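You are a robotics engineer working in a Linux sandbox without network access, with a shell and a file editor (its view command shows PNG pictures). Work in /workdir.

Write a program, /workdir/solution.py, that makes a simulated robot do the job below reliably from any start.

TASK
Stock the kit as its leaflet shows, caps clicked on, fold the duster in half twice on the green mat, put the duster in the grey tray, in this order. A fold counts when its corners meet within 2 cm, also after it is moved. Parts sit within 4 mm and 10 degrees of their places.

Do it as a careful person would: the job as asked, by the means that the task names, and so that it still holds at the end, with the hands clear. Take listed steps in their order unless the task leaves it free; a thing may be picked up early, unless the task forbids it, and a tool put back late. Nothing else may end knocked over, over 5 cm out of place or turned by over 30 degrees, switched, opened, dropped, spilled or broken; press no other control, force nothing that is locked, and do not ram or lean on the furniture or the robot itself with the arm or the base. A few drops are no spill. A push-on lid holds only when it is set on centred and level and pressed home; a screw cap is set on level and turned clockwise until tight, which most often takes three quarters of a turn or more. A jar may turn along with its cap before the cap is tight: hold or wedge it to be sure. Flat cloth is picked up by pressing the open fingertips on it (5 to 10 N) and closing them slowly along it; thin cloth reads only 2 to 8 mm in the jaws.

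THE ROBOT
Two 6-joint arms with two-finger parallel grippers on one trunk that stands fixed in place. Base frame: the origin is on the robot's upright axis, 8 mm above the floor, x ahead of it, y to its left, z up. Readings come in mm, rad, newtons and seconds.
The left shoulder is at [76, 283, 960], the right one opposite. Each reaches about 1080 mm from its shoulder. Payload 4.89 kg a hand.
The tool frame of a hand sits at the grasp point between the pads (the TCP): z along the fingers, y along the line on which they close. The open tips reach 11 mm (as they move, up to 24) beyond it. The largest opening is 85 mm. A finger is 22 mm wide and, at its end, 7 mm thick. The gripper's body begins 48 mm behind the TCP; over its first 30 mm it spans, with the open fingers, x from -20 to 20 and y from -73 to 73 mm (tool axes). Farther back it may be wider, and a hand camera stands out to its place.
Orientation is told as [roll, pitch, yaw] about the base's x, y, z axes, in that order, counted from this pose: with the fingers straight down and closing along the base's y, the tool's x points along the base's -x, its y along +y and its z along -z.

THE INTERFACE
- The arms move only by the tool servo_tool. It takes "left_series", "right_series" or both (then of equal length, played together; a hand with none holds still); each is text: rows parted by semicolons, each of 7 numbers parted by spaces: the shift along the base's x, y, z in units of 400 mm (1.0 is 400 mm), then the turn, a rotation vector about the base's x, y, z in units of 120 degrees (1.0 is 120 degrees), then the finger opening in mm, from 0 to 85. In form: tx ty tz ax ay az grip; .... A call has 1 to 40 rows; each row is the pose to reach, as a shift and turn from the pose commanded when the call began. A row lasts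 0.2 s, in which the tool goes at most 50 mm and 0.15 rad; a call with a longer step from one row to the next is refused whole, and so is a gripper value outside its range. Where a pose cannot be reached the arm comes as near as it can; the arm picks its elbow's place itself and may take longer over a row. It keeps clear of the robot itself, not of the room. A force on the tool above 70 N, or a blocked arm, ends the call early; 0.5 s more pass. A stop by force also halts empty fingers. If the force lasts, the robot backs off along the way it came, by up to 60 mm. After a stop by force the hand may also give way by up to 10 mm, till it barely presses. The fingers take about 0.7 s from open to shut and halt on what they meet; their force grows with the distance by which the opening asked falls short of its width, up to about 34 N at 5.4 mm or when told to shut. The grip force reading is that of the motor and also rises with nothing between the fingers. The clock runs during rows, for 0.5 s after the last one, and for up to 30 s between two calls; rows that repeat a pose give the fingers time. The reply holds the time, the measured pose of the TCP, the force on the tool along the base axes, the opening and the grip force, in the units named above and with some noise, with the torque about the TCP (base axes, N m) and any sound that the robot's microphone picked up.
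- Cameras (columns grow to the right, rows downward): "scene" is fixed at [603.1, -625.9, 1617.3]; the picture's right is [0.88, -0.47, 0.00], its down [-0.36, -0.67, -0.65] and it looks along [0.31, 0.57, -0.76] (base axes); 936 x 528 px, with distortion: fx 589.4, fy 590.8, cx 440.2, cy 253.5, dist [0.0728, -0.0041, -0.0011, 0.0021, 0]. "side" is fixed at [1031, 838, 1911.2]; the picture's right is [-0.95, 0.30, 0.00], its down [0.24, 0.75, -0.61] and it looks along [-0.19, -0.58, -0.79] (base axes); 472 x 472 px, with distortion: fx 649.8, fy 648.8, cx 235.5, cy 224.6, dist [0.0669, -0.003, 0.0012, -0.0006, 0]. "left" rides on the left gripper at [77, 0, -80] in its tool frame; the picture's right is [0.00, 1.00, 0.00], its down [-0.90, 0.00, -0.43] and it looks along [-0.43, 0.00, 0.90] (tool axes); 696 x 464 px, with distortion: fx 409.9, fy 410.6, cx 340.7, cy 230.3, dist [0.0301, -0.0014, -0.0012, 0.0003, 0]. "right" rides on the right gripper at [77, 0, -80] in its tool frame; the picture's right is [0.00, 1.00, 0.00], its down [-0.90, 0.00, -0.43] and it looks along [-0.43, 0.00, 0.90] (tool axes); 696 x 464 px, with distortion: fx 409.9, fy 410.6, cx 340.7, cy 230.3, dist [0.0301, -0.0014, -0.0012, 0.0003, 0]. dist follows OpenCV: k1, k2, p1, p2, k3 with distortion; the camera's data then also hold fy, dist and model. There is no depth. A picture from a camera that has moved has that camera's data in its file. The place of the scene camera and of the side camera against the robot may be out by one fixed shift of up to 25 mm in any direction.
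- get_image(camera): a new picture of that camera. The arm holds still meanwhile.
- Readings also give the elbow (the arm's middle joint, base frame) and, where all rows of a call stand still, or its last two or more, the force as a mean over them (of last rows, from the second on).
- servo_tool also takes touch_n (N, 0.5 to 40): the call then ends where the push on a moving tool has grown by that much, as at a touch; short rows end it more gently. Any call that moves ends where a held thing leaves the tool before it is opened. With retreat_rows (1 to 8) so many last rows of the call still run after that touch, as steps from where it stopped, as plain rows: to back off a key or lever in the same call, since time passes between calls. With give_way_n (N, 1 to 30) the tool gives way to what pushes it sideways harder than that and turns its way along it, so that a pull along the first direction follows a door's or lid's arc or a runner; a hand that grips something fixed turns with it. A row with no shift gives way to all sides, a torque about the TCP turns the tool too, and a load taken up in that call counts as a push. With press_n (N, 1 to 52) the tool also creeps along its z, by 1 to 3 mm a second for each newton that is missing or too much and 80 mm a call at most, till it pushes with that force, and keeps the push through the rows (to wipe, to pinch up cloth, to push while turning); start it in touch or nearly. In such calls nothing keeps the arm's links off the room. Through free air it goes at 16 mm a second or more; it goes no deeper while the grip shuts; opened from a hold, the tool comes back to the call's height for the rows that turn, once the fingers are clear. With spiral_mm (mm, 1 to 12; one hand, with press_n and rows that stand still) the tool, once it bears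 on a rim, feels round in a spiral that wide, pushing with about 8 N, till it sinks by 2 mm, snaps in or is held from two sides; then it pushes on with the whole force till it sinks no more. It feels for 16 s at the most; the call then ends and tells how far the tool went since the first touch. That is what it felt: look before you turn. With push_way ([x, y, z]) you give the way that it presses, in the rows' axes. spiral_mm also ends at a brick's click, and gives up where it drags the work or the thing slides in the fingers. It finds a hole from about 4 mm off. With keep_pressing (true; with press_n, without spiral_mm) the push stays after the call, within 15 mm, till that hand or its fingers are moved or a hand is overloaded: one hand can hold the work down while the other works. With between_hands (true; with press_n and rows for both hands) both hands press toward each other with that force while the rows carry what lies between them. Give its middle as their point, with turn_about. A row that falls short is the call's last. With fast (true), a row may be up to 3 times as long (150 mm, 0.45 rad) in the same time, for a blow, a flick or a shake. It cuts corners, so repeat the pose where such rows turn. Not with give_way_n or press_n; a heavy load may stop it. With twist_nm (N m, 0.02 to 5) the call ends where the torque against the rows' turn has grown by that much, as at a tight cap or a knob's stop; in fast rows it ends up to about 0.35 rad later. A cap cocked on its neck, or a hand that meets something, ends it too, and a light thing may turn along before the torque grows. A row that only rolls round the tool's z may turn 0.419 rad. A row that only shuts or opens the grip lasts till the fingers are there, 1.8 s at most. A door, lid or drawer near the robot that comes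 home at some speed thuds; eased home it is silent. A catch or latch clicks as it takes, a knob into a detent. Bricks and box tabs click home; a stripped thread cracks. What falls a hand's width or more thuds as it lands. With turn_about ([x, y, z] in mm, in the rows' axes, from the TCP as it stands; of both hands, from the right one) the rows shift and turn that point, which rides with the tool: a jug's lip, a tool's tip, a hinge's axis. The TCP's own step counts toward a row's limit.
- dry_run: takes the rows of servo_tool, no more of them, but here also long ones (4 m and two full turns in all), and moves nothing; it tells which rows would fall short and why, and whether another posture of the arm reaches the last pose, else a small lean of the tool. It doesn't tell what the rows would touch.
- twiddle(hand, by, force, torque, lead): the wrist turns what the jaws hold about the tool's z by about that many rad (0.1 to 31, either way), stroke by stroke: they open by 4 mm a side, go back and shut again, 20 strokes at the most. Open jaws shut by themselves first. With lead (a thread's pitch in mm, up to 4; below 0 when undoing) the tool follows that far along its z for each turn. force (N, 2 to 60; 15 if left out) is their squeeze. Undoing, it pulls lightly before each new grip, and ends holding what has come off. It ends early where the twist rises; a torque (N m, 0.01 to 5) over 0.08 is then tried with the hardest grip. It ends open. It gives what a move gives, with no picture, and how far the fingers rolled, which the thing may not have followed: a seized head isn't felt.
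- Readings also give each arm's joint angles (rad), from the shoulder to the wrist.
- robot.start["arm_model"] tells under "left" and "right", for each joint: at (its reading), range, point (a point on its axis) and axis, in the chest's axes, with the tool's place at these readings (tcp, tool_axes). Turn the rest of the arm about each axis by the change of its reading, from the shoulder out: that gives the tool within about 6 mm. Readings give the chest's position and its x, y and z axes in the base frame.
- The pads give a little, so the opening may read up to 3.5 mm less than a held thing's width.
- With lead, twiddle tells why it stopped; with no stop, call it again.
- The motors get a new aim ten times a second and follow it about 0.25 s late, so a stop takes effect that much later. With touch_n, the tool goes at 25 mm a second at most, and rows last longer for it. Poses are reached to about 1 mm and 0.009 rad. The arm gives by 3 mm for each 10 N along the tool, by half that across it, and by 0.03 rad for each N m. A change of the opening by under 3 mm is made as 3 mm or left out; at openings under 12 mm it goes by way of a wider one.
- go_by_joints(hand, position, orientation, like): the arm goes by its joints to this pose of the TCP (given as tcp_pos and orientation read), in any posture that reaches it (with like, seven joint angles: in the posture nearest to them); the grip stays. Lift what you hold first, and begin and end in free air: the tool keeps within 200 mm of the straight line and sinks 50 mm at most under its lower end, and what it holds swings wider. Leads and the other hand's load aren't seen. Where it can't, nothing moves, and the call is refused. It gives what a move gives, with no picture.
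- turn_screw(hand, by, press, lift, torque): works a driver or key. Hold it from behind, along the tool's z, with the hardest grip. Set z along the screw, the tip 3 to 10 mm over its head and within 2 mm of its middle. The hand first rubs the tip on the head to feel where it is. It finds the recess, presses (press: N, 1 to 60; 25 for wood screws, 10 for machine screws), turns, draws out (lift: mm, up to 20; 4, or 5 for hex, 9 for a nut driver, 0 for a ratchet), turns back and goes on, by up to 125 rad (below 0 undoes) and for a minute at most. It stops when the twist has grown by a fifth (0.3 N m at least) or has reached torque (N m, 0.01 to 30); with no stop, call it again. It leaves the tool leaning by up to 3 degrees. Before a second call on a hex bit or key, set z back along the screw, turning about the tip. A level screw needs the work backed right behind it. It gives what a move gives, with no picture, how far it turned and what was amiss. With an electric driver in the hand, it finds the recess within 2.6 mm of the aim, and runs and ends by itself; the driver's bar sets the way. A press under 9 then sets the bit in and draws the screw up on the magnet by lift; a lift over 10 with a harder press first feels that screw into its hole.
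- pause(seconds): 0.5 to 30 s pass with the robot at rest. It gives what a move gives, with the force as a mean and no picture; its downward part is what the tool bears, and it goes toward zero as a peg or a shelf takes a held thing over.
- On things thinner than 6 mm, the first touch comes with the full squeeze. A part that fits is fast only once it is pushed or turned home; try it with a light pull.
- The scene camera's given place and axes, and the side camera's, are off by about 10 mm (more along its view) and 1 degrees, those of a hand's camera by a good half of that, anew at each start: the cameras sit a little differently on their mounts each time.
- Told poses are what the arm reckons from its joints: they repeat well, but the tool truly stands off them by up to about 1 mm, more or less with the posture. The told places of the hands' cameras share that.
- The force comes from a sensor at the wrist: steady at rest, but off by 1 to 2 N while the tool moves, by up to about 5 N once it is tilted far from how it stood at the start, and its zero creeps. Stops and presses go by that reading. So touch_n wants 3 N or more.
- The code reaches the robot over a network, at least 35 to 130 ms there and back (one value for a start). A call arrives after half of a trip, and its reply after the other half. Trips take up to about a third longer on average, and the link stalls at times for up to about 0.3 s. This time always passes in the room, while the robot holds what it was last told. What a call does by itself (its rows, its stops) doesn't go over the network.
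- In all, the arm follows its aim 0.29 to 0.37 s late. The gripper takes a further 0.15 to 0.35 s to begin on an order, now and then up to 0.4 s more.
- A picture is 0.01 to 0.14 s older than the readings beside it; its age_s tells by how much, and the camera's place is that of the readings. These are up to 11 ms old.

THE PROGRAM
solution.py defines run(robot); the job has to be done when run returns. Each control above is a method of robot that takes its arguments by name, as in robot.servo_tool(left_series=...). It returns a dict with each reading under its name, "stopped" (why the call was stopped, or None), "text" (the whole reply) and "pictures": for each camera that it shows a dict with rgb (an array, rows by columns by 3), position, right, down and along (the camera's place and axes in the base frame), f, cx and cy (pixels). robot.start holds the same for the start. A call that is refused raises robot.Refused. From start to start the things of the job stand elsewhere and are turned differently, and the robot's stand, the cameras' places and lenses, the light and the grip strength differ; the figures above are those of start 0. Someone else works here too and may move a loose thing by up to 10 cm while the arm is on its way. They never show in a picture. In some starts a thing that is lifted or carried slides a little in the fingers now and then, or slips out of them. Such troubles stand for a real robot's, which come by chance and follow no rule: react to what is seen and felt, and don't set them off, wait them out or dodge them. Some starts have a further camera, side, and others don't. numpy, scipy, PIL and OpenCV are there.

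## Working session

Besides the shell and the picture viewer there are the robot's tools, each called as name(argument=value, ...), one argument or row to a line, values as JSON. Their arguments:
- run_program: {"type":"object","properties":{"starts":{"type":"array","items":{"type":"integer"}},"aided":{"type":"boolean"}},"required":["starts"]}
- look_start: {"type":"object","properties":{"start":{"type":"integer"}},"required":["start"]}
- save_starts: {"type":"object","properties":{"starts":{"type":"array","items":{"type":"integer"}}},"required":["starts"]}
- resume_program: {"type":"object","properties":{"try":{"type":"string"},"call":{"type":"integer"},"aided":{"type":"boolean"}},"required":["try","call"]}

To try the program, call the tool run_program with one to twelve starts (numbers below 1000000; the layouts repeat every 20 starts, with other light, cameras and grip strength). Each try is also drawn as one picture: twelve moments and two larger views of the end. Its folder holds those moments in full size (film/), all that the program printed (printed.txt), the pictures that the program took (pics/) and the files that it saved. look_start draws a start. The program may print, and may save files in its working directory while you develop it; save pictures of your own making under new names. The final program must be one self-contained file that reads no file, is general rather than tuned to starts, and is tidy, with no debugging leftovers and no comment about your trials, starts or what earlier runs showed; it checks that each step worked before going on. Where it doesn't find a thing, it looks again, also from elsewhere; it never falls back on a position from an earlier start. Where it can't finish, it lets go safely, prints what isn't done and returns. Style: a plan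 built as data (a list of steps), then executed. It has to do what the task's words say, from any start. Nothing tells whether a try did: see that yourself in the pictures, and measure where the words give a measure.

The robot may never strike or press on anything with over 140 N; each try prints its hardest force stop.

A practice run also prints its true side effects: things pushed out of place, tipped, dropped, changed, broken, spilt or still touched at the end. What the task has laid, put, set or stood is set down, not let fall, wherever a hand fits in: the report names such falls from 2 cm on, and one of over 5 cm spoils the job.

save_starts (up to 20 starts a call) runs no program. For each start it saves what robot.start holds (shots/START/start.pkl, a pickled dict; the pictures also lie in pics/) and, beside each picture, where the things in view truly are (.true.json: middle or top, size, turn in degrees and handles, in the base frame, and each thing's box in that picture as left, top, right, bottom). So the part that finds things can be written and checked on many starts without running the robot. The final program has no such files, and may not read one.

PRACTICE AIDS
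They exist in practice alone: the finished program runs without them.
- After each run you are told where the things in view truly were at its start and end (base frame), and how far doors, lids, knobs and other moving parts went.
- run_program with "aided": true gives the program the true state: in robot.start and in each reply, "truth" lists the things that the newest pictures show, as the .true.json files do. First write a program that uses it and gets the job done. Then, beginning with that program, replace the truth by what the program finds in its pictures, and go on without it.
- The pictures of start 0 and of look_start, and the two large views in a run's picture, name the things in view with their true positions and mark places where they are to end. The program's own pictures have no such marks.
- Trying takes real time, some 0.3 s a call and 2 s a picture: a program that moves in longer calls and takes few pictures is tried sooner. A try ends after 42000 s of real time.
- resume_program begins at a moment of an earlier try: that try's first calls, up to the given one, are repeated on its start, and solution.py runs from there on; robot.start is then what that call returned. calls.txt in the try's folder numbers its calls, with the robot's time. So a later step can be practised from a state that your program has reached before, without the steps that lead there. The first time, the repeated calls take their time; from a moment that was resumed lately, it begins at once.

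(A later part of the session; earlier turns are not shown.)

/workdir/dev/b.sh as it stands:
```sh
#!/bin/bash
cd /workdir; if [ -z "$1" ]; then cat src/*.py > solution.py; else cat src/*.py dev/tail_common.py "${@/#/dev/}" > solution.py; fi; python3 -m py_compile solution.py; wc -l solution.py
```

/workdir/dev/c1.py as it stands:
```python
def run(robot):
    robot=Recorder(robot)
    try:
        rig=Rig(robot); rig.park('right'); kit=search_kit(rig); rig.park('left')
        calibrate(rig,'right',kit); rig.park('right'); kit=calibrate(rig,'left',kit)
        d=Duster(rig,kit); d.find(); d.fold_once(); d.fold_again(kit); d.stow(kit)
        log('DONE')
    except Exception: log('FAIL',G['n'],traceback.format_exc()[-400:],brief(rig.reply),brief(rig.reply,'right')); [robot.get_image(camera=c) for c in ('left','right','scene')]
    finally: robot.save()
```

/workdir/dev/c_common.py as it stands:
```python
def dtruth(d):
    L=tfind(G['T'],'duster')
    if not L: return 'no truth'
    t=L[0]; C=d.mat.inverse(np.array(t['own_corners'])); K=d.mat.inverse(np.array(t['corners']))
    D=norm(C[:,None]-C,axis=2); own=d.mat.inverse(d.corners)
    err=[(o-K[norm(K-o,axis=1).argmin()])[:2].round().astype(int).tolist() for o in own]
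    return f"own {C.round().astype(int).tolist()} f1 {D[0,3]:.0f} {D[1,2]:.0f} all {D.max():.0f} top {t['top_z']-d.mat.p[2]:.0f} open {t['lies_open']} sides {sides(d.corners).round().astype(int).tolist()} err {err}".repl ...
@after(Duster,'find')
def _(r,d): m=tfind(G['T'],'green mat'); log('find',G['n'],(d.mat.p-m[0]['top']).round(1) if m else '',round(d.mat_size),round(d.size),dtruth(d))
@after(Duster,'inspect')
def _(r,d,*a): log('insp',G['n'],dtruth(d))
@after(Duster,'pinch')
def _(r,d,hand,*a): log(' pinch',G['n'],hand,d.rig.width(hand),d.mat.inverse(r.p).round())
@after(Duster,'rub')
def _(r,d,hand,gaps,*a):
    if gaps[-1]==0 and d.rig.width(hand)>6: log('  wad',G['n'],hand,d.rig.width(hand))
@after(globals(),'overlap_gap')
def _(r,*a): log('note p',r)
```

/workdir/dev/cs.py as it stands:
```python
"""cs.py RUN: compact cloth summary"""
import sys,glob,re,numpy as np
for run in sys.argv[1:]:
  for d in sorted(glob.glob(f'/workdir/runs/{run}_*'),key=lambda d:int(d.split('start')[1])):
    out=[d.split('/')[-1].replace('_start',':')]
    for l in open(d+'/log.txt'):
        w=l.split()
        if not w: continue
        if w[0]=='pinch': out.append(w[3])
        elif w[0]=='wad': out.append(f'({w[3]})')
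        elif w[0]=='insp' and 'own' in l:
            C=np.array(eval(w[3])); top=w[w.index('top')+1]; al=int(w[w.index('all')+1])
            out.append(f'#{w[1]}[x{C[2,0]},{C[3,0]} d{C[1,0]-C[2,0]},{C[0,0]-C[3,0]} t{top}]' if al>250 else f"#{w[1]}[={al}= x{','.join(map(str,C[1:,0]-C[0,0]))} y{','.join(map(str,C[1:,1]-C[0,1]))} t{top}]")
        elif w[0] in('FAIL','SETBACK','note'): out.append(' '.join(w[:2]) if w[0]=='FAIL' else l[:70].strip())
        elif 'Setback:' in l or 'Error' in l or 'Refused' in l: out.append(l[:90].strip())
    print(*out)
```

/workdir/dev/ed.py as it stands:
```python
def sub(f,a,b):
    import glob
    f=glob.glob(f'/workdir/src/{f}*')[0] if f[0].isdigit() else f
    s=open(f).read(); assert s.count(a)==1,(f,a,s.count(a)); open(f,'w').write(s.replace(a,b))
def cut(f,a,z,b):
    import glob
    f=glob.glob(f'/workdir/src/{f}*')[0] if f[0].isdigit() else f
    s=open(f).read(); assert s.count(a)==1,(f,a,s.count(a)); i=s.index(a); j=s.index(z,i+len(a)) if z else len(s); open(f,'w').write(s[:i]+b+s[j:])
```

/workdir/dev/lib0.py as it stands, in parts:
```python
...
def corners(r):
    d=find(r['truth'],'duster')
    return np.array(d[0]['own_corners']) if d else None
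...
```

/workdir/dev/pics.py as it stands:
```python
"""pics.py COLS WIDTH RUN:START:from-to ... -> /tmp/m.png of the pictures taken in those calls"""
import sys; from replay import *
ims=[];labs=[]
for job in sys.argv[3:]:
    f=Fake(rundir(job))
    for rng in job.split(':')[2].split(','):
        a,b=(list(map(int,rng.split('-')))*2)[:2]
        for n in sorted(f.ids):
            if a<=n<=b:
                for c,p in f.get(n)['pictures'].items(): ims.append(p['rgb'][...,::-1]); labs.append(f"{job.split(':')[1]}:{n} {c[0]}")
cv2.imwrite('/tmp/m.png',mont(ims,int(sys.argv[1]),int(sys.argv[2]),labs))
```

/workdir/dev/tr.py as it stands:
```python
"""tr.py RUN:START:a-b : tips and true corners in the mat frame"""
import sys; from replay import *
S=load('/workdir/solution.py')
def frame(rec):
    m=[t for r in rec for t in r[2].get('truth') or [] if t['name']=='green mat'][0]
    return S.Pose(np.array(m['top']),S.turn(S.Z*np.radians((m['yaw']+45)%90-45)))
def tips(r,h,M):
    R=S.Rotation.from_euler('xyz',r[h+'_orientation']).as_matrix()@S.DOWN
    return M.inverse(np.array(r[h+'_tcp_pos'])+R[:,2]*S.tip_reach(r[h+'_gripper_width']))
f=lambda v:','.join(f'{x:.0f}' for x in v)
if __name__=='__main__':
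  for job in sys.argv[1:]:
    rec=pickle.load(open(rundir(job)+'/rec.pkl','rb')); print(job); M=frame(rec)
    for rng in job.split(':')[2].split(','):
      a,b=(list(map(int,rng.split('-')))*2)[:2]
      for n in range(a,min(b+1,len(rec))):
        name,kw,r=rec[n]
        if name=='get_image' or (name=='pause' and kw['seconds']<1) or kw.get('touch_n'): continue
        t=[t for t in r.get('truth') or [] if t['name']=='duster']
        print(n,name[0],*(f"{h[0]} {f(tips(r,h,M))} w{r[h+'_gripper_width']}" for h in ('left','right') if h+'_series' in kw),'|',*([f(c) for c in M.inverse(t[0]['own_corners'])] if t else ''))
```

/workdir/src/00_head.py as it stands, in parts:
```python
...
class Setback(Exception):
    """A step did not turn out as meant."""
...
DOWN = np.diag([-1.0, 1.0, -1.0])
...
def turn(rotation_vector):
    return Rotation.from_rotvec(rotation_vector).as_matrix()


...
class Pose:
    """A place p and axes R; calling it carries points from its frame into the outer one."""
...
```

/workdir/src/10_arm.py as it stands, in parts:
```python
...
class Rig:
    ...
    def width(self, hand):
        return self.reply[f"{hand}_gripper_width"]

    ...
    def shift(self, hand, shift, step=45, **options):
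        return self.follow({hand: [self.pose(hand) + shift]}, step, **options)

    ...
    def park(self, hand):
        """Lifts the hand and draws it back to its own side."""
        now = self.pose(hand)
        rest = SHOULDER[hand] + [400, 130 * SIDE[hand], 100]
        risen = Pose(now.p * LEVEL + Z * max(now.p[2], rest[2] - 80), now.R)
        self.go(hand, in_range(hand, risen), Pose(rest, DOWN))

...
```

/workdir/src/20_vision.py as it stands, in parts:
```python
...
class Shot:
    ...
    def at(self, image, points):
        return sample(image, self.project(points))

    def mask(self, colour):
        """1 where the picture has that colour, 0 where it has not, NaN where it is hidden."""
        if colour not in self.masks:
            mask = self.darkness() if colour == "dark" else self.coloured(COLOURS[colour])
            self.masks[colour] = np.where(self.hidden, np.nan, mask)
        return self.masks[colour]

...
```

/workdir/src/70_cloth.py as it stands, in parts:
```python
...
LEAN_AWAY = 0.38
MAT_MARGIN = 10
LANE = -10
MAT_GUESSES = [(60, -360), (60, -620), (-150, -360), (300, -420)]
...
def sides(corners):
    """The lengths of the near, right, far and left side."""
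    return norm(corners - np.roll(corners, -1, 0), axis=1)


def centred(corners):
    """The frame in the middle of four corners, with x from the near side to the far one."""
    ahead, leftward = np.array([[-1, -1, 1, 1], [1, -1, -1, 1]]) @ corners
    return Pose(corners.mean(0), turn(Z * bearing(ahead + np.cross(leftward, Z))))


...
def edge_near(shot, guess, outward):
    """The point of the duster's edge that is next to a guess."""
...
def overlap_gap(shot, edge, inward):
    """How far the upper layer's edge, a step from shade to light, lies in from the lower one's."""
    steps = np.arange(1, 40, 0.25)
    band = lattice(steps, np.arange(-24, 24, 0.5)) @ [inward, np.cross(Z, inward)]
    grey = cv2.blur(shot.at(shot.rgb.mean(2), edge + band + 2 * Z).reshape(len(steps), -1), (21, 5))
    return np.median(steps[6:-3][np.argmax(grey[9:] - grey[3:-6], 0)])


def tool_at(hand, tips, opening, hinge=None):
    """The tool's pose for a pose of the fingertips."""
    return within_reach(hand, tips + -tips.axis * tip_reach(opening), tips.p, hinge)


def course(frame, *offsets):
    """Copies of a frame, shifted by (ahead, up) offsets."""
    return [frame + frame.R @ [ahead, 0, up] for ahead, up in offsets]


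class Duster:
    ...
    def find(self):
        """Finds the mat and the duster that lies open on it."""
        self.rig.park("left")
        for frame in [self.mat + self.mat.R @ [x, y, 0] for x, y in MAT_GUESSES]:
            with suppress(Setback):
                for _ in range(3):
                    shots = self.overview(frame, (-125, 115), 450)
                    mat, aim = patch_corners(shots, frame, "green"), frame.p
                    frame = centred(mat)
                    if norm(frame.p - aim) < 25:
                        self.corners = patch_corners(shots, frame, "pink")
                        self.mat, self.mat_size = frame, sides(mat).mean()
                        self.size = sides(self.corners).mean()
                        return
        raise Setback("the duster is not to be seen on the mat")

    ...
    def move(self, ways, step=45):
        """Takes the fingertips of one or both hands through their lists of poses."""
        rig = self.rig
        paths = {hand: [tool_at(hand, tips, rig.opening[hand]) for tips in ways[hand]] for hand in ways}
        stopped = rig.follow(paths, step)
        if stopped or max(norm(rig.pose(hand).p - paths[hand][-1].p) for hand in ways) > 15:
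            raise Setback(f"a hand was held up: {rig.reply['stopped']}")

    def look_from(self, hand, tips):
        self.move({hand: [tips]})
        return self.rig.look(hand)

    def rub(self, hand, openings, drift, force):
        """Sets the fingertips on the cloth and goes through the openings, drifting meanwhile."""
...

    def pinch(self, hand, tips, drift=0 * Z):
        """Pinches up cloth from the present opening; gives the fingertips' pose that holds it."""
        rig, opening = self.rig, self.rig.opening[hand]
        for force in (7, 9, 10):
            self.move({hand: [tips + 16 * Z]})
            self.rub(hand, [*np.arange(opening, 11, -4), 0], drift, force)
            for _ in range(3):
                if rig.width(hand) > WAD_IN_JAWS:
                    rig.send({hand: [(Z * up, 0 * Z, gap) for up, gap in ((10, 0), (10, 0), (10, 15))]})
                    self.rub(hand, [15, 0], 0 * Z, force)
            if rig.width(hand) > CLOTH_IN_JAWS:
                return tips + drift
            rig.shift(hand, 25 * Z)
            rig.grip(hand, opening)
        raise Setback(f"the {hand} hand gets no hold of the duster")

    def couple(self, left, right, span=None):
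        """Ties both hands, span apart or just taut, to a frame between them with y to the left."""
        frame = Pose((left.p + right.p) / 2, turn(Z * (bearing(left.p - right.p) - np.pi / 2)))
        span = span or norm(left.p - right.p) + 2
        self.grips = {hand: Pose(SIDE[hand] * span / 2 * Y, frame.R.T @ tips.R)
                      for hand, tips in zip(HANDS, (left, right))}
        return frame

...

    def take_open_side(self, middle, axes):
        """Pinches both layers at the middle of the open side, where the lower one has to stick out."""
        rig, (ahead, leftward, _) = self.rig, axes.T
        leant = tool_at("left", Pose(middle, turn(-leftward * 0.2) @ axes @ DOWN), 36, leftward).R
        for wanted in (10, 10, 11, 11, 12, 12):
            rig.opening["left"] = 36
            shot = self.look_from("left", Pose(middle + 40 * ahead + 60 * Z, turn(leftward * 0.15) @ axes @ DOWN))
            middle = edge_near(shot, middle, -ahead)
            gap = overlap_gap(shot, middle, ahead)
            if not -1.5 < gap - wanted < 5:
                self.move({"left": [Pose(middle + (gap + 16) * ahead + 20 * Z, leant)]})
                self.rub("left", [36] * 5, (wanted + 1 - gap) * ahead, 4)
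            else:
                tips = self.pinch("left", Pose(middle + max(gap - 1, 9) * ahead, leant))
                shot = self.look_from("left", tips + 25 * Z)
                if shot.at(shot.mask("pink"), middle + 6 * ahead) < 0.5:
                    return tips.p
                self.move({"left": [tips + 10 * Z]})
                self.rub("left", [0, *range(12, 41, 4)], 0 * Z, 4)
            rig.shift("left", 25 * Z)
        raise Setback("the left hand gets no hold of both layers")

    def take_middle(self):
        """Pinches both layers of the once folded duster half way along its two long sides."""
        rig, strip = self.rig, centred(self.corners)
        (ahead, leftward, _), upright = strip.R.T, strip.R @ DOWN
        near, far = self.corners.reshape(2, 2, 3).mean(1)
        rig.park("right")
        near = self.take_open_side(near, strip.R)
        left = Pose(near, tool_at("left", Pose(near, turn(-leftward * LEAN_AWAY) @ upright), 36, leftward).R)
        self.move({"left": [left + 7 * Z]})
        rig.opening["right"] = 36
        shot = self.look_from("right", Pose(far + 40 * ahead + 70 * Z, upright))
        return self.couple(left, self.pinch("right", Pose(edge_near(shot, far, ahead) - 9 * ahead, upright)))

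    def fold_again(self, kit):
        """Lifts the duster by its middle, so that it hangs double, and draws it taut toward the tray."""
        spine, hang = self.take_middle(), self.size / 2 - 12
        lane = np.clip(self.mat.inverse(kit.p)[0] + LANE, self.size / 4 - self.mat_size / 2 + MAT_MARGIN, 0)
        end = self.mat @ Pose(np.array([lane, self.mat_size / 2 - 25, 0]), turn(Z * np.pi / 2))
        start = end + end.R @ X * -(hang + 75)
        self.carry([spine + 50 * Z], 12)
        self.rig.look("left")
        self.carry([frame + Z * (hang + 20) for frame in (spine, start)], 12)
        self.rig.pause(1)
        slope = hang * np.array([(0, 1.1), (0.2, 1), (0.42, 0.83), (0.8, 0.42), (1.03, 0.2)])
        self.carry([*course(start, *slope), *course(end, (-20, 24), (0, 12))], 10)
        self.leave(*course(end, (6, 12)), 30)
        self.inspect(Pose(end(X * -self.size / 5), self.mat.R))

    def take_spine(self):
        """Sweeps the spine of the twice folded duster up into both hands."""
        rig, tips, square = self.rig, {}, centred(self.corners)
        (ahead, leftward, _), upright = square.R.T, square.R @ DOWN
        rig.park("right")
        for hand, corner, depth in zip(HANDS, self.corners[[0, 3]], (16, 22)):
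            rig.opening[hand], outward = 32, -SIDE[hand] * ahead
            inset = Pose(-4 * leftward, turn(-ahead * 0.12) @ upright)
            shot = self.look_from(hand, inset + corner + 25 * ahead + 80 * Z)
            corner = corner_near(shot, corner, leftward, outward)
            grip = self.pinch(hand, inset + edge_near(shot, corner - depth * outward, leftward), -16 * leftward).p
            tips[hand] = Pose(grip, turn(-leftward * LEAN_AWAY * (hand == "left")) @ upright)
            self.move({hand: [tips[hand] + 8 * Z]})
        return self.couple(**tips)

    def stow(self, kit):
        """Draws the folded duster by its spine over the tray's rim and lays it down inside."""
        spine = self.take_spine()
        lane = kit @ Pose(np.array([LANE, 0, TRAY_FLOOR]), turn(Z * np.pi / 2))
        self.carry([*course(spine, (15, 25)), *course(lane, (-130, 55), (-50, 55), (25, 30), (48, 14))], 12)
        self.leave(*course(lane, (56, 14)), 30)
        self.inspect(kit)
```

```bash
cd /workdir/dev && python3 - <<'E'
from ed import *
sub('70','def course(frame','''def leant(axes, back=0.0, left=0.0):
    """The tool's axes, square with the given ones but for its wrist leaning back and to the left."""
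    return axes @ turn(-X * left) @ turn(-Y * back) @ DOWN


def course(frame''')
sub('70','def pinch(self, hand, tips, drift=0 * Z):','def pinch(self, hand, tips, drift=0 * Z, squeezes=3):')
sub('70','''            for _ in range(3):
                if rig.width(hand) > WAD''','''            for _ in range(squeezes):
                if rig.width(hand) > WAD''')
cut('70','    def take_open_side','    def fold_again','''    def take_open_side(self, middle, axes):
        """Pinches both layers at the middle of the open side, where the lower one has to stick out."""
        rig, (ahead, leftward, _) = self.rig, axes.T
        heeled = tool_at("left", Pose(middle, leant(axes, 0.32)), 36, leftward).R
        for wanted in (9, 9, 11, 11, 13, 13):
            rig.opening["left"] = 36
            shot = self.look_from("left", Pose(middle + 40 * ahead + 60 * Z, leant(axes, -0.15)))
            middle = edge_near(shot, middle, -ahead)
            gap = overlap_gap(shot, middle, ahead)
            if not -1 < gap - wanted < 9:
                self.move({"left": [Pose(middle + (gap + 16) * ahead + 20 * Z, heeled)]})
                self.rub("left", [36] * 5, (wanted + 3 - gap) * ahead, 4)
            else:
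                tips = self.pinch("left", Pose(middle + 9 * ahead, heeled))
                shot = self.look_from("left", tips + 25 * Z)
                if shot.at(shot.mask("pink"), middle + 6 * ahead) < 0.5:
                    return tips.p
                self.move({"left": [tips + 10 * Z]})
                self.rub("left", [0, *range(12, 41, 4)], 0 * Z, 4)
            rig.shift("left", 25 * Z)
        raise Setback("the left hand gets no hold of both layers")

    def take_middle(self):
        """Pinches both layers of the once folded duster half way along its two long sides."""
        rig, axes = self.rig, centred(self.corners).R
        (ahead, leftward, _), (near, far) = axes.T, self.corners.reshape(2, 2, 3).mean(1)
        rig.park("right")
        near = self.take_open_side(near, axes)
        aside = tool_at("left", Pose(near, leant(axes, LEAN_AWAY)), 36, leftward).R
        self.move({"left": [Pose(near + 7 * Z, aside)]})
        rig.opening["right"] = 36
        shot = self.look_from("right", Pose(far + 40 * ahead + 70 * Z, leant(axes)))
        right = self.pinch("right", Pose(edge_near(shot, far, ahead) - ahead, leant(axes)), squeezes=0)
        return self.couple(Pose(near, turn(-ahead * 0.55) @ aside), right)

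''')
sub('70','''        rig, tips, square = self.rig, {}, centred(self.corners)
        (ahead, leftward, _), upright = square.R.T, square.R @ DOWN
''','''        rig, tips, axes = self.rig, {}, centred(self.corners).R
        ahead, leftward, _ = axes.T
''')
sub('70','turn(-ahead * 0.12) @ upright','leant(axes, 0, 0.12)')
sub('70','Pose(grip, turn(-leftward * LEAN_AWAY * (hand == "left")) @ upright)','Pose(grip, leant(axes, *{"left": (LEAN_AWAY, 0.4), "right": (0, -0.2)}[hand]))')
sub('70','(48, 14))], 12)','(52, 14))], 12)')
sub('70','(56, 14)), 30)','(60, 17)), 30)')
sub('70','(6, 12)), 30)','(6, 17)), 26)')
E
./b.sh c_common.py c1.py
```

```text
1536 solution.py
```

run_program(
  starts=[5,10,15,18,0,17],
  aided=true,
)

```text
start 5: the program ran to its end; ended at 173 s after 84 calls; force stops 0; side effects: kit cloth is still touched; picture: runs/041_start5/film.png
truly, at the start (base frame, mm): contact cleaner bottle middle [393.0, 719.0, 774.0], turned 56.0 degrees; screen cleaner bottle middle [656.0, 662.0, 774.0], turned -172.0 degrees; swab tube middle [569.0, 651.0, 774.0], turned 145.0 degrees; soft brush middle [552.0, 573.0, 792.0], turned -75.0 degrees; brass brush middle [610.0, 588.0, 792.0], turned -75.0 degrees; contact pen middle [668.0, 604.0, 789.0], turned -75.0 degrees; bottle cap middle [373.0, 446.0, 743.0], turned 172.0 degrees; bottle cap middle [611.0, 733.0, 743.0], turned 28.0 degrees; bottle cap middle [478.0, 615.0, 743.0], turned -98.0 degrees; pen cap middle [445.0, 561.0, 743.0], turned 56.0 degrees; duster middle [699.0, 55.0, 736.0], its own corners [[478.0, 130.0, 736.0], [616.0, -167.0, 735.0], [915.0, -14.0, 735.0], [786.0, 258.0, 735.0]], 97% lying open; green mat top [690.0, 63.0, 734.0], turned -76.0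 degrees; grey tray top [542.0, 397.0, 738.0], turned -76.0 degrees; brush holder middle [610.0, 588.0, 748.0], turned -75.0 degrees; cleaning kit middle [574.0, 405.0, 754.0], turned -76.0 degrees; small microphone middle [357.0, 779.0, 749.0], turned -79.0 degrees
truly, at the end (base frame, mm): contact cleaner bottle middle [393.0, 719.0, 774.0], turned 56.0 degrees; screen cleaner bottle middle [656.0, 662.0, 774.0], turned -172.0 degrees; swab tube middle [569.0, 651.0, 774.0], turned 145.0 degrees; soft brush middle [552.0, 573.0, 792.0], turned -75.0 degrees; brass brush middle [610.0, 588.0, 792.0], turned -75.0 degrees; contact pen middle [668.0, 604.0, 789.0], turned -75.0 degrees; bottle cap middle [373.0, 446.0, 743.0], turned 172.0 degrees; bottle cap middle [611.0, 733.0, 743.0], turned 28.0 degrees; bottle cap middle [478.0, 615.0, 743.0], turned -98.0 degrees; pen cap middle [445.0, 561.0, 743.0], turned 56.0 degrees; duster middle [554.0, 66.0, 738.0], its own corners [[444.0, 201.0, 738.0], [513.0, -98.0, 738.0], [509.0, -99.0, 735.0], [439.0, 194.0, 736.0]], 45% lying open; green mat top [690.0, 63.0, 734.0], turned -76.0 degrees; grey tray top [542.0, 397.0, 738.0], turned -76.0 degrees; cleaning kit middle [574.0, 405.0, 754.0], turned -76.0 degrees

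start 10: the program ran to its end; ended at 195 s after 97 calls; force stops 0; side effects: kit cloth is still touched; picture: runs/041_start10/film.png
truly, at the start (base frame, mm): contact cleaner bottle middle [713.0, 219.0, 785.0], turned 66.0 degrees; screen cleaner bottle middle [917.0, 216.0, 785.0], turned -80.0 degrees; swab tube middle [872.0, 149.0, 785.0], turned -129.0 degrees; soft brush middle [765.0, 110.0, 803.0], turned -106.0 degrees; brass brush middle [823.0, 93.0, 803.0], turned -106.0 degrees; contact pen middle [880.0, 76.0, 800.0], turned -106.0 degrees; bottle cap middle [650.0, 214.0, 754.0], turned 172.0 degrees; bottle cap middle [638.0, 115.0, 754.0], turned -44.0 degrees; bottle cap middle [586.0, 118.0, 754.0], turned -67.0 degrees; pen cap middle [565.0, -3.0, 754.0], turned 73.0 degrees; duster middle [700.0, -451.0, 747.0], its own corners [[545.0, -277.0, 747.0], [518.0, -603.0, 746.0], [853.0, -618.0, 746.0], [876.0, -317.0, 746.0]], 96% lying open; green mat top [695.0, -442.0, 745.0], turned -102.0 degrees; grey tray top [708.0, -77.0, 749.0], turned -102.0 degrees; cleaning kit middle [739.0, -84.0, 765.0], turned -102.0 degrees; small microphone middle [708.0, 348.0, 760.0], turned -105.0 degrees; brush holder middle [823.0, 93.0, 759.0], turned -106.0 degrees
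truly, at the end (base frame, mm): contact cleaner bottle middle [713.0, 219.0, 785.0], turned 66.0 degrees; screen cleaner bottle middle [917.0, 216.0, 785.0], turned -80.0 degrees; swab tube middle [872.0, 149.0, 785.0], turned -129.0 degrees; soft brush middle [765.0, 110.0, 803.0], turned -106.0 degrees; brass brush middle [823.0, 93.0, 803.0], turned -106.0 degrees; contact pen middle [880.0, 76.0, 800.0], turned -106.0 degrees; bottle cap middle [650.0, 214.0, 754.0], turned 172.0 degrees; bottle cap middle [638.0, 115.0, 754.0], turned -44.0 degrees; bottle cap middle [586.0, 118.0, 754.0], turned -67.0 degrees; pen cap middle [565.0, -3.0, 754.0], turned 73.0 degrees; duster middle [573.0, -378.0, 749.0], its own corners [[531.0, -213.0, 749.0], [464.0, -507.0, 749.0], [460.0, -506.0, 746.0], [524.0, -214.0, 746.0]], 45% lying open; green mat top [695.0, -442.0, 745.0], turned -102.0 degrees; grey tray top [708.0, -77.0, 749.0], turned -102.0 degrees; cleaning kit middle [739.0, -84.0, 765.0], turned -102.0 degrees

start 15: the program ran to its end; ended at 199 s after 97 calls; force stops 0; side effects: kit cloth is still touched; picture: runs/041_start15/film.png
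truly, at the start (base frame, mm): contact cleaner bottle middle [660.0, 254.0, 767.0], turned -4.0 degrees; screen cleaner bottle middle [595.0, 168.0, 767.0], turned -52.0 degrees; swab tube middle [739.0, 215.0, 767.0], turned 67.0 degrees; soft brush middle [807.0, 264.0, 785.0], turned -89.0 degrees; brass brush middle [867.0, 266.0, 785.0], turned -89.0 degrees; contact pen middle [927.0, 267.0, 782.0], turned -89.0 degrees; bottle cap middle [644.0, 346.0, 736.0], turned 113.0 degrees; bottle cap middle [711.0, 392.0, 736.0], turned 151.0 degrees; bottle cap middle [785.0, 397.0, 736.0], turned -122.0 degrees; pen cap middle [999.0, 341.0, 736.0], turned -83.0 degrees; duster middle [907.0, -286.0, 729.0], its own corners [[698.0, -183.0, 729.0], [795.0, -496.0, 728.0], [1112.0, -384.0, 728.0], [1020.0, -97.0, 728.0]], 96% lying open; green mat top [896.0, -303.0, 727.0], turned -82.0 degrees; grey tray top [780.0, 44.0, 731.0], turned -82.0 degrees; small microphone middle [632.0, 442.0, 742.0], turned -85.0 degrees; spare battery pack middle [600.0, 559.0, 770.0], turned -82.0 degrees; cleaning kit middle [812.0, 49.0, 747.0], turned -82.0 degrees
truly, at the end (base frame, mm): contact cleaner bottle middle [660.0, 254.0, 767.0], turned -4.0 degrees; screen cleaner bottle middle [595.0, 168.0, 767.0], turned -52.0 degrees; swab tube middle [739.0, 215.0, 767.0], turned 67.0 degrees; soft brush middle [807.0, 264.0, 785.0], turned -89.0 degrees; brass brush middle [867.0, 266.0, 785.0], turned -89.0 degrees; contact pen middle [927.0, 267.0, 782.0], turned -89.0 degrees; bottle cap middle [644.0, 346.0, 736.0], turned 113.0 degrees; bottle cap middle [711.0, 392.0, 736.0], turned 151.0 degrees; bottle cap middle [785.0, 397.0, 736.0], turned -122.0 degrees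; pen cap middle [999.0, 341.0, 736.0], turned -83.0 degrees; duster middle [765.0, -284.0, 730.0], its own corners [[662.0, -144.0, 730.0], [710.0, -445.0, 730.0], [707.0, -445.0, 728.0], [663.0, -147.0, 728.0]], 46% lying open; green mat top [896.0, -303.0, 727.0], turned -82.0 degrees; grey tray top [780.0, 44.0, 731.0], turned -82.0 degrees; cleaning kit middle [812.0, 49.0, 747.0], turned -82.0 degrees

start 18: the program ran to its end; ended at 164 s after 84 calls; force stops 0; side effects: kit cloth is still touched; picture: runs/041_start18/film.png
truly, at the start (base frame, mm): contact cleaner bottle middle [480.0, 579.0, 784.0], turned 156.0 degrees; screen cleaner bottle middle [450.0, 515.0, 784.0], turned 2.0 degrees; swab tube middle [609.0, 621.0, 784.0], turned -115.0 degrees; soft brush middle [535.0, 520.0, 802.0], turned -93.0 degrees; brass brush middle [595.0, 517.0, 802.0], turned -93.0 degrees; contact pen middle [655.0, 514.0, 799.0], turned -93.0 degrees; bottle cap middle [356.0, 443.0, 753.0], turned 29.0 degrees; bottle cap middle [484.0, 643.0, 753.0], turned -59.0 degrees; bottle cap middle [719.0, 586.0, 753.0], turned 130.0 degrees; pen cap middle [746.0, 483.0, 753.0], turned 56.0 degrees; duster middle [649.0, -11.0, 746.0], its own corners [[436.0, 83.0, 746.0], [546.0, -225.0, 745.0], [858.0, -100.0, 745.0], [755.0, 183.0, 745.0]], 96% lying open; green mat top [645.0, -25.0, 744.0], turned -81.0 degrees; grey tray top [522.0, 319.0, 748.0], turned -81.0 degrees; brush holder middle [595.0, 517.0, 758.0], turned -93.0 degrees; small microphone middle [475.0, 732.0, 759.0], turned -79.0 degrees; small microphone middle [586.0, 751.0, 759.0], turned -77.0 degrees
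truly, at the end (base frame, mm): contact cleaner bottle middle [480.0, 579.0, 784.0], turned 156.0 degrees; screen cleaner bottle middle [450.0, 515.0, 784.0], turned 2.0 degrees; swab tube middle [609.0, 621.0, 784.0], turned -115.0 degrees; soft brush middle [535.0, 520.0, 802.0], turned -93.0 degrees; brass brush middle [595.0, 517.0, 802.0], turned -93.0 degrees; contact pen middle [655.0, 514.0, 799.0], turned -93.0 degrees; bottle cap middle [356.0, 443.0, 753.0], turned 29.0 degrees; bottle cap middle [484.0, 643.0, 753.0], turned -59.0 degrees; bottle cap middle [719.0, 586.0, 753.0], turned 130.0 degrees; pen cap middle [746.0, 483.0, 753.0], turned 56.0 degrees; duster middle [506.0, -9.0, 747.0], its own corners [[407.0, 136.0, 748.0], [451.0, -170.0, 747.0], [446.0, -170.0, 745.0], [404.0, 128.0, 745.0]], 46% lying open; green mat top [645.0, -25.0, 744.0], turned -81.0 degrees; grey tray top [522.0, 319.0, 748.0], turned -81.0 degrees; cleaning kit middle [553.0, 325.0, 764.0], turned -81.0 degrees

start 0: the program ran to its end; ended at 171 s after 91 calls; force stops 0; side effects: kit cloth is still touched; picture: runs/041_start0/film.png
truly, at the start (base frame, mm): contact cleaner bottle middle [867.0, 388.0, 767.0], turned -110.0 degrees; screen cleaner bottle middle [700.0, 399.0, 767.0], turned 166.0 degrees; swab tube middle [634.0, 312.0, 767.0], turned -170.0 degrees; soft brush middle [887.0, 308.0, 785.0], turned -92.0 degrees; brass brush middle [947.0, 306.0, 785.0], turned -92.0 degrees; contact pen middle [1007.0, 304.0, 782.0], turned -92.0 degrees; bottle cap middle [629.0, 193.0, 736.0], turned 13.0 degrees; bottle cap middle [672.0, 468.0, 736.0], turned 161.0 degrees; bottle cap middle [738.0, 324.0, 736.0], turned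 155.0 degrees; pen cap middle [684.0, 312.0, 736.0], turned -120.0 degrees; duster middle [854.0, -247.0, 729.0], its own corners [[657.0, -123.0, 729.0], [721.0, -444.0, 728.0], [1047.0, -366.0, 728.0], [986.0, -71.0, 728.0]], 97% lying open; green mat top [854.0, -247.0, 727.0], turned -89.0 degrees; grey tray top [781.0, 111.0, 731.0], turned -89.0 degrees; small microphone middle [683.0, 525.0, 741.0], turned -92.0 degrees; spare battery pack middle [665.0, 644.0, 770.0], turned -89.0 degrees; small microphone middle [795.0, 527.0, 741.0], turned -87.0 degrees
truly, at the end (base frame, mm): contact cleaner bottle middle [867.0, 388.0, 767.0], turned -110.0 degrees; screen cleaner bottle middle [700.0, 399.0, 767.0], turned 166.0 degrees; swab tube middle [634.0, 312.0, 767.0], turned -170.0 degrees; soft brush middle [887.0, 308.0, 785.0], turned -92.0 degrees; brass brush middle [947.0, 306.0, 785.0], turned -92.0 degrees; contact pen middle [1007.0, 304.0, 782.0], turned -92.0 degrees; bottle cap middle [629.0, 193.0, 736.0], turned 13.0 degrees; bottle cap middle [672.0, 468.0, 736.0], turned 161.0 degrees; bottle cap middle [738.0, 324.0, 736.0], turned 155.0 degrees; pen cap middle [684.0, 312.0, 736.0], turned -120.0 degrees; duster middle [722.0, -213.0, 730.0], its own corners [[643.0, -62.0, 731.0], [642.0, -366.0, 730.0], [645.0, -367.0, 729.0], [638.0, -65.0, 728.0]], 46% lying open; green mat top [854.0, -247.0, 727.0], turned -89.0 degrees; grey tray top [781.0, 111.0, 731.0], turned -89.0 degrees; cleaning kit middle [814.0, 112.0, 747.0], turned -89.0 degrees

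start 17: the program ran to its end; ended at 170 s after 84 calls; force stops 0; side effects: kit cloth is still touched; picture: runs/041_start17/film.png
truly, at the start (base frame, mm): contact cleaner bottle middle [819.0, 448.0, 768.0], turned 18.0 degrees; screen cleaner bottle middle [956.0, 474.0, 768.0], turned 2.0 degrees; swab tube middle [872.0, 442.0, 768.0], turned 104.0 degrees; soft brush middle [790.0, 350.0, 786.0], turned -88.0 degrees; brass brush middle [850.0, 352.0, 786.0], turned -88.0 degrees; contact pen middle [910.0, 354.0, 783.0], turned -88.0 degrees; bottle cap middle [926.0, 416.0, 737.0], turned 106.0 degrees; bottle cap middle [618.0, 326.0, 737.0], turned -22.0 degrees; bottle cap middle [767.0, 438.0, 737.0], turned 22.0 degrees; pen cap middle [715.0, 354.0, 737.0], turned -30.0 degrees; duster middle [820.0, -191.0, 730.0], its own corners [[625.0, -66.0, 730.0], [686.0, -387.0, 729.0], [1013.0, -311.0, 729.0], [954.0, -15.0, 729.0]], 97% lying open; green mat top [821.0, -191.0, 728.0], turned -89.0 degrees; grey tray top [751.0, 168.0, 732.0], turned -89.0 degrees; small microphone middle [655.0, 582.0, 742.0], turned -92.0 degrees; brush holder middle [850.0, 352.0, 742.0], turned -88.0 degrees; small microphone middle [767.0, 584.0, 742.0], turned -87.0 degrees
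truly, at the end (base frame, mm): contact cleaner bottle middle [819.0, 448.0, 768.0], turned 18.0 degrees; screen cleaner bottle middle [956.0, 474.0, 768.0], turned 2.0 degrees; swab tube middle [872.0, 442.0, 768.0], turned 104.0 degrees; soft brush middle [790.0, 350.0, 786.0], turned -88.0 degrees; brass brush middle [850.0, 352.0, 786.0], turned -88.0 degrees; contact pen middle [910.0, 354.0, 783.0], turned -88.0 degrees; bottle cap middle [926.0, 416.0, 737.0], turned 106.0 degrees; bottle cap middle [618.0, 326.0, 737.0], turned -22.0 degrees; bottle cap middle [767.0, 438.0, 737.0], turned 22.0 degrees; pen cap middle [715.0, 354.0, 737.0], turned -30.0 degrees; duster middle [688.0, -156.0, 731.0], its own corners [[607.0, -1.0, 732.0], [612.0, -309.0, 731.0], [608.0, -308.0, 729.0], [605.0, -5.0, 729.0]], 46% lying open; green mat top [821.0, -191.0, 728.0], turned -89.0 degrees; grey tray top [751.0, 168.0, 732.0], turned -89.0 degrees; cleaning kit middle [783.0, 169.0, 748.0], turned -89.0 degrees
```

```bash
cd /workdir/dev; python3 cs.py 041
```

```text
041:0 2.7 2.7 #64[x-195,-199 d-10,3 t15] note p 4.875 note p 10.0 3.1 (6.3) FAIL 88 TypeError: _() got an unexpected keyword argument 'squeezes'
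041:5 2.7 2.7 #64[x-200,-200 d-1,5 t12] note p 12.625 2.7 (6.8) FAIL 81 TypeError: _() got an unexpected keyword argument 'squeezes'
041:10 2.7 2.7 #64[x-203,-201 d9,5 t17] note p 13.25 0.9 note p 11.0 3.6 (6.9) FAIL 94 TypeError: _() got an unexpected keyword argument 'squeezes'
041:15 2.4 3.2 #64[x-195,-192 d4,-3 t15] note p 12.25 1.6 note p 8.25 4.1 (7.3) FAIL 94 TypeError: _() got an unexpected keyword argument 'squeezes'
041:17 2.8 2.8 #64[x-205,-203 d1,-1 t14] note p 10.5 4.0 (6.8) FAIL 81 TypeError: _() got an unexpected keyword argument 'squeezes'
041:18 2.6 2.6 #64[x-205,-204 d4,5 t12] note p 14.0 2.6 (6.9) FAIL 81 TypeError: _() got an unexpected keyword argument 'squeezes'
```

```bash
cd /workdir/dev && sed -i 's/def _(r,d,hand,\*a): log/def _(r,d,hand,*a,**k): log/' c_common.py && python3 tr.py 041:0:47-57 041:10:47-57 041:18:47-57; python3 pics.py 4 440 041:0:49,51,61,68 041:10:49,51,61,68 041:10:74 041:15:74 041:5:74 041:18:74
```

```text
041:0:47-57
47 s l -133,188,68 w2.7 r -131,-119,68 w2.7 | -138,200,54 -136,-132,54 -195,-131,1 -201,199,1
52 s l -159,188,7 w2.7 r -149,-118,11 w2.7 | -173,200,2 -159,-132,1 -194,-131,1 -201,199,1
54 s l -180,193,2 w44.7 | -199,203,3 -158,-132,1 -194,-131,1 -202,199,1
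56 s r -170,-123,2 w44.1 | -200,202,5 -203,-137,1 -195,-131,1 -202,199,1
57 s l -182,238,155 w44.3 r -172,-168,154 w43.7 | -198,202,3 -205,-132,1 -195,-131,1 -202,199,1
041:10:47-57
47 s l -131,187,68 w2.7 r -131,-118,68 w2.7 | -137,201,53 -136,-130,53 -205,-128,1 -201,201,1
52 s l -158,188,8 w2.7 r -158,-117,9 w2.7 | -171,201,2 -172,-130,3 -205,-128,1 -201,201,1
54 s l -179,193,3 w44.7 | -199,205,4 -172,-130,3 -205,-128,1 -203,200,1
56 s r -180,-122,3 w44.1 | -198,205,4 -189,-131,2 -205,-128,1 -202,200,1
57 s l -179,238,155 w44.4 r -180,-168,155 w43.5 | -198,205,4 -195,-129,3 -205,-128,1 -203,200,1
041:18:47-57
47 s l -130,187,68 w2.6 r -130,-118,68 w2.6 | -136,200,54 -133,-129,53 -203,-129,1 -201,200,1
52 s l -157,188,7 w2.6 r -156,-118,7 w2.6 | -172,200,2 -170,-129,3 -203,-129,1 -201,200,1
54 s l -179,193,3 w44.9 | -200,204,4 -170,-129,3 -203,-129,1 -203,199,1
56 s r -178,-123,3 w44.6 | -199,205,3 -198,-133,3 -204,-129,1 -203,199,1
57 s l -180,238,155 w44.6 r -179,-168,154 w44.6 | -198,205,3 -199,-132,3 -204,-129,1 -203,199,1
```

View /tmp/m.png

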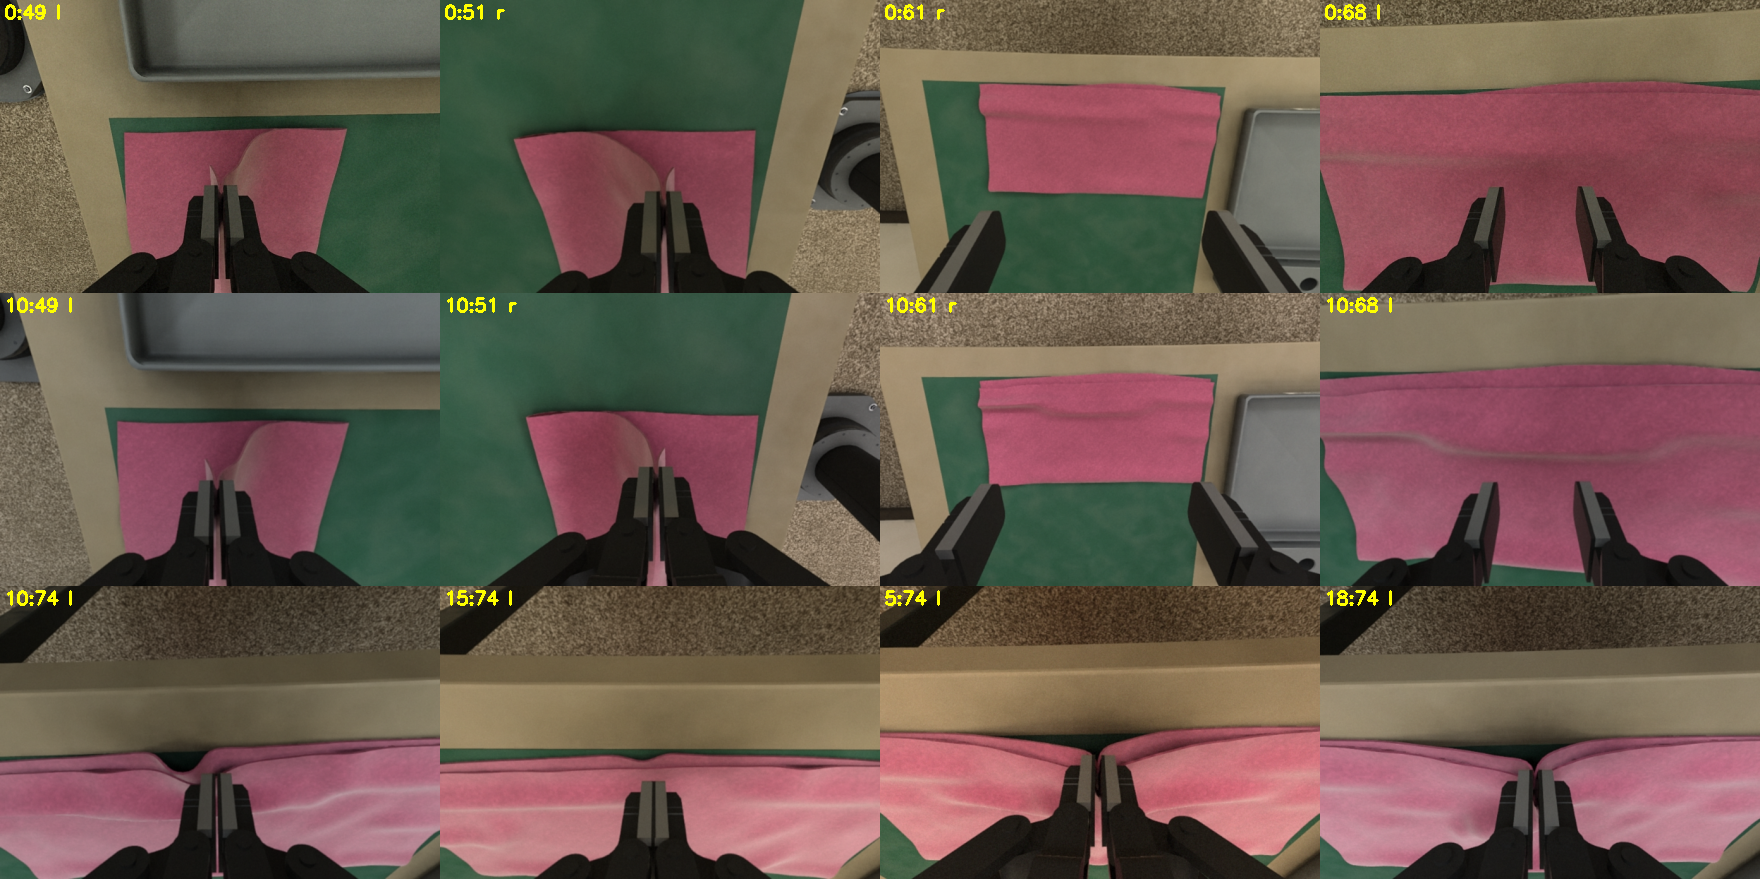

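```bash
cd /workdir/dev && python3 - <<'E'
from ed import *
cut('70','        heeled = tool_at','                shot = self.look_from("left", tips + 25','''
        def heeled(place, lean):
            return Pose(place, tool_at("left", Pose(place, leant(axes, lean)), 36, leftward).R)

        for _ in range(6):
            rig.opening["left"] = 36
            shot = self.look_from("left", Pose(middle + 40 * ahead + 60 * Z, leant(axes, -0.15)))
            middle = edge_near(shot, middle, -ahead)
            gap = overlap_gap(shot, middle, ahead)
            if not 7 < gap < 17:
                self.move({"left": [heeled(middle + (gap + 16) * ahead + 20 * Z, 0.32)]})
                self.rub("left", [36] * 5, (12 - gap) * ahead, 4)
            else:
                tips = self.pinch("left", heeled(middle + 9 * ahead, LAYER / (gap - 2)))
''')
sub('70','MAT_MARGIN = 10','MAT_MARGIN = 10\nLAYER = 2.3')
sub('70','P1=49','P1=48')
E
./b.sh c_common.py c1.py
```

```text
1540 solution.py
```

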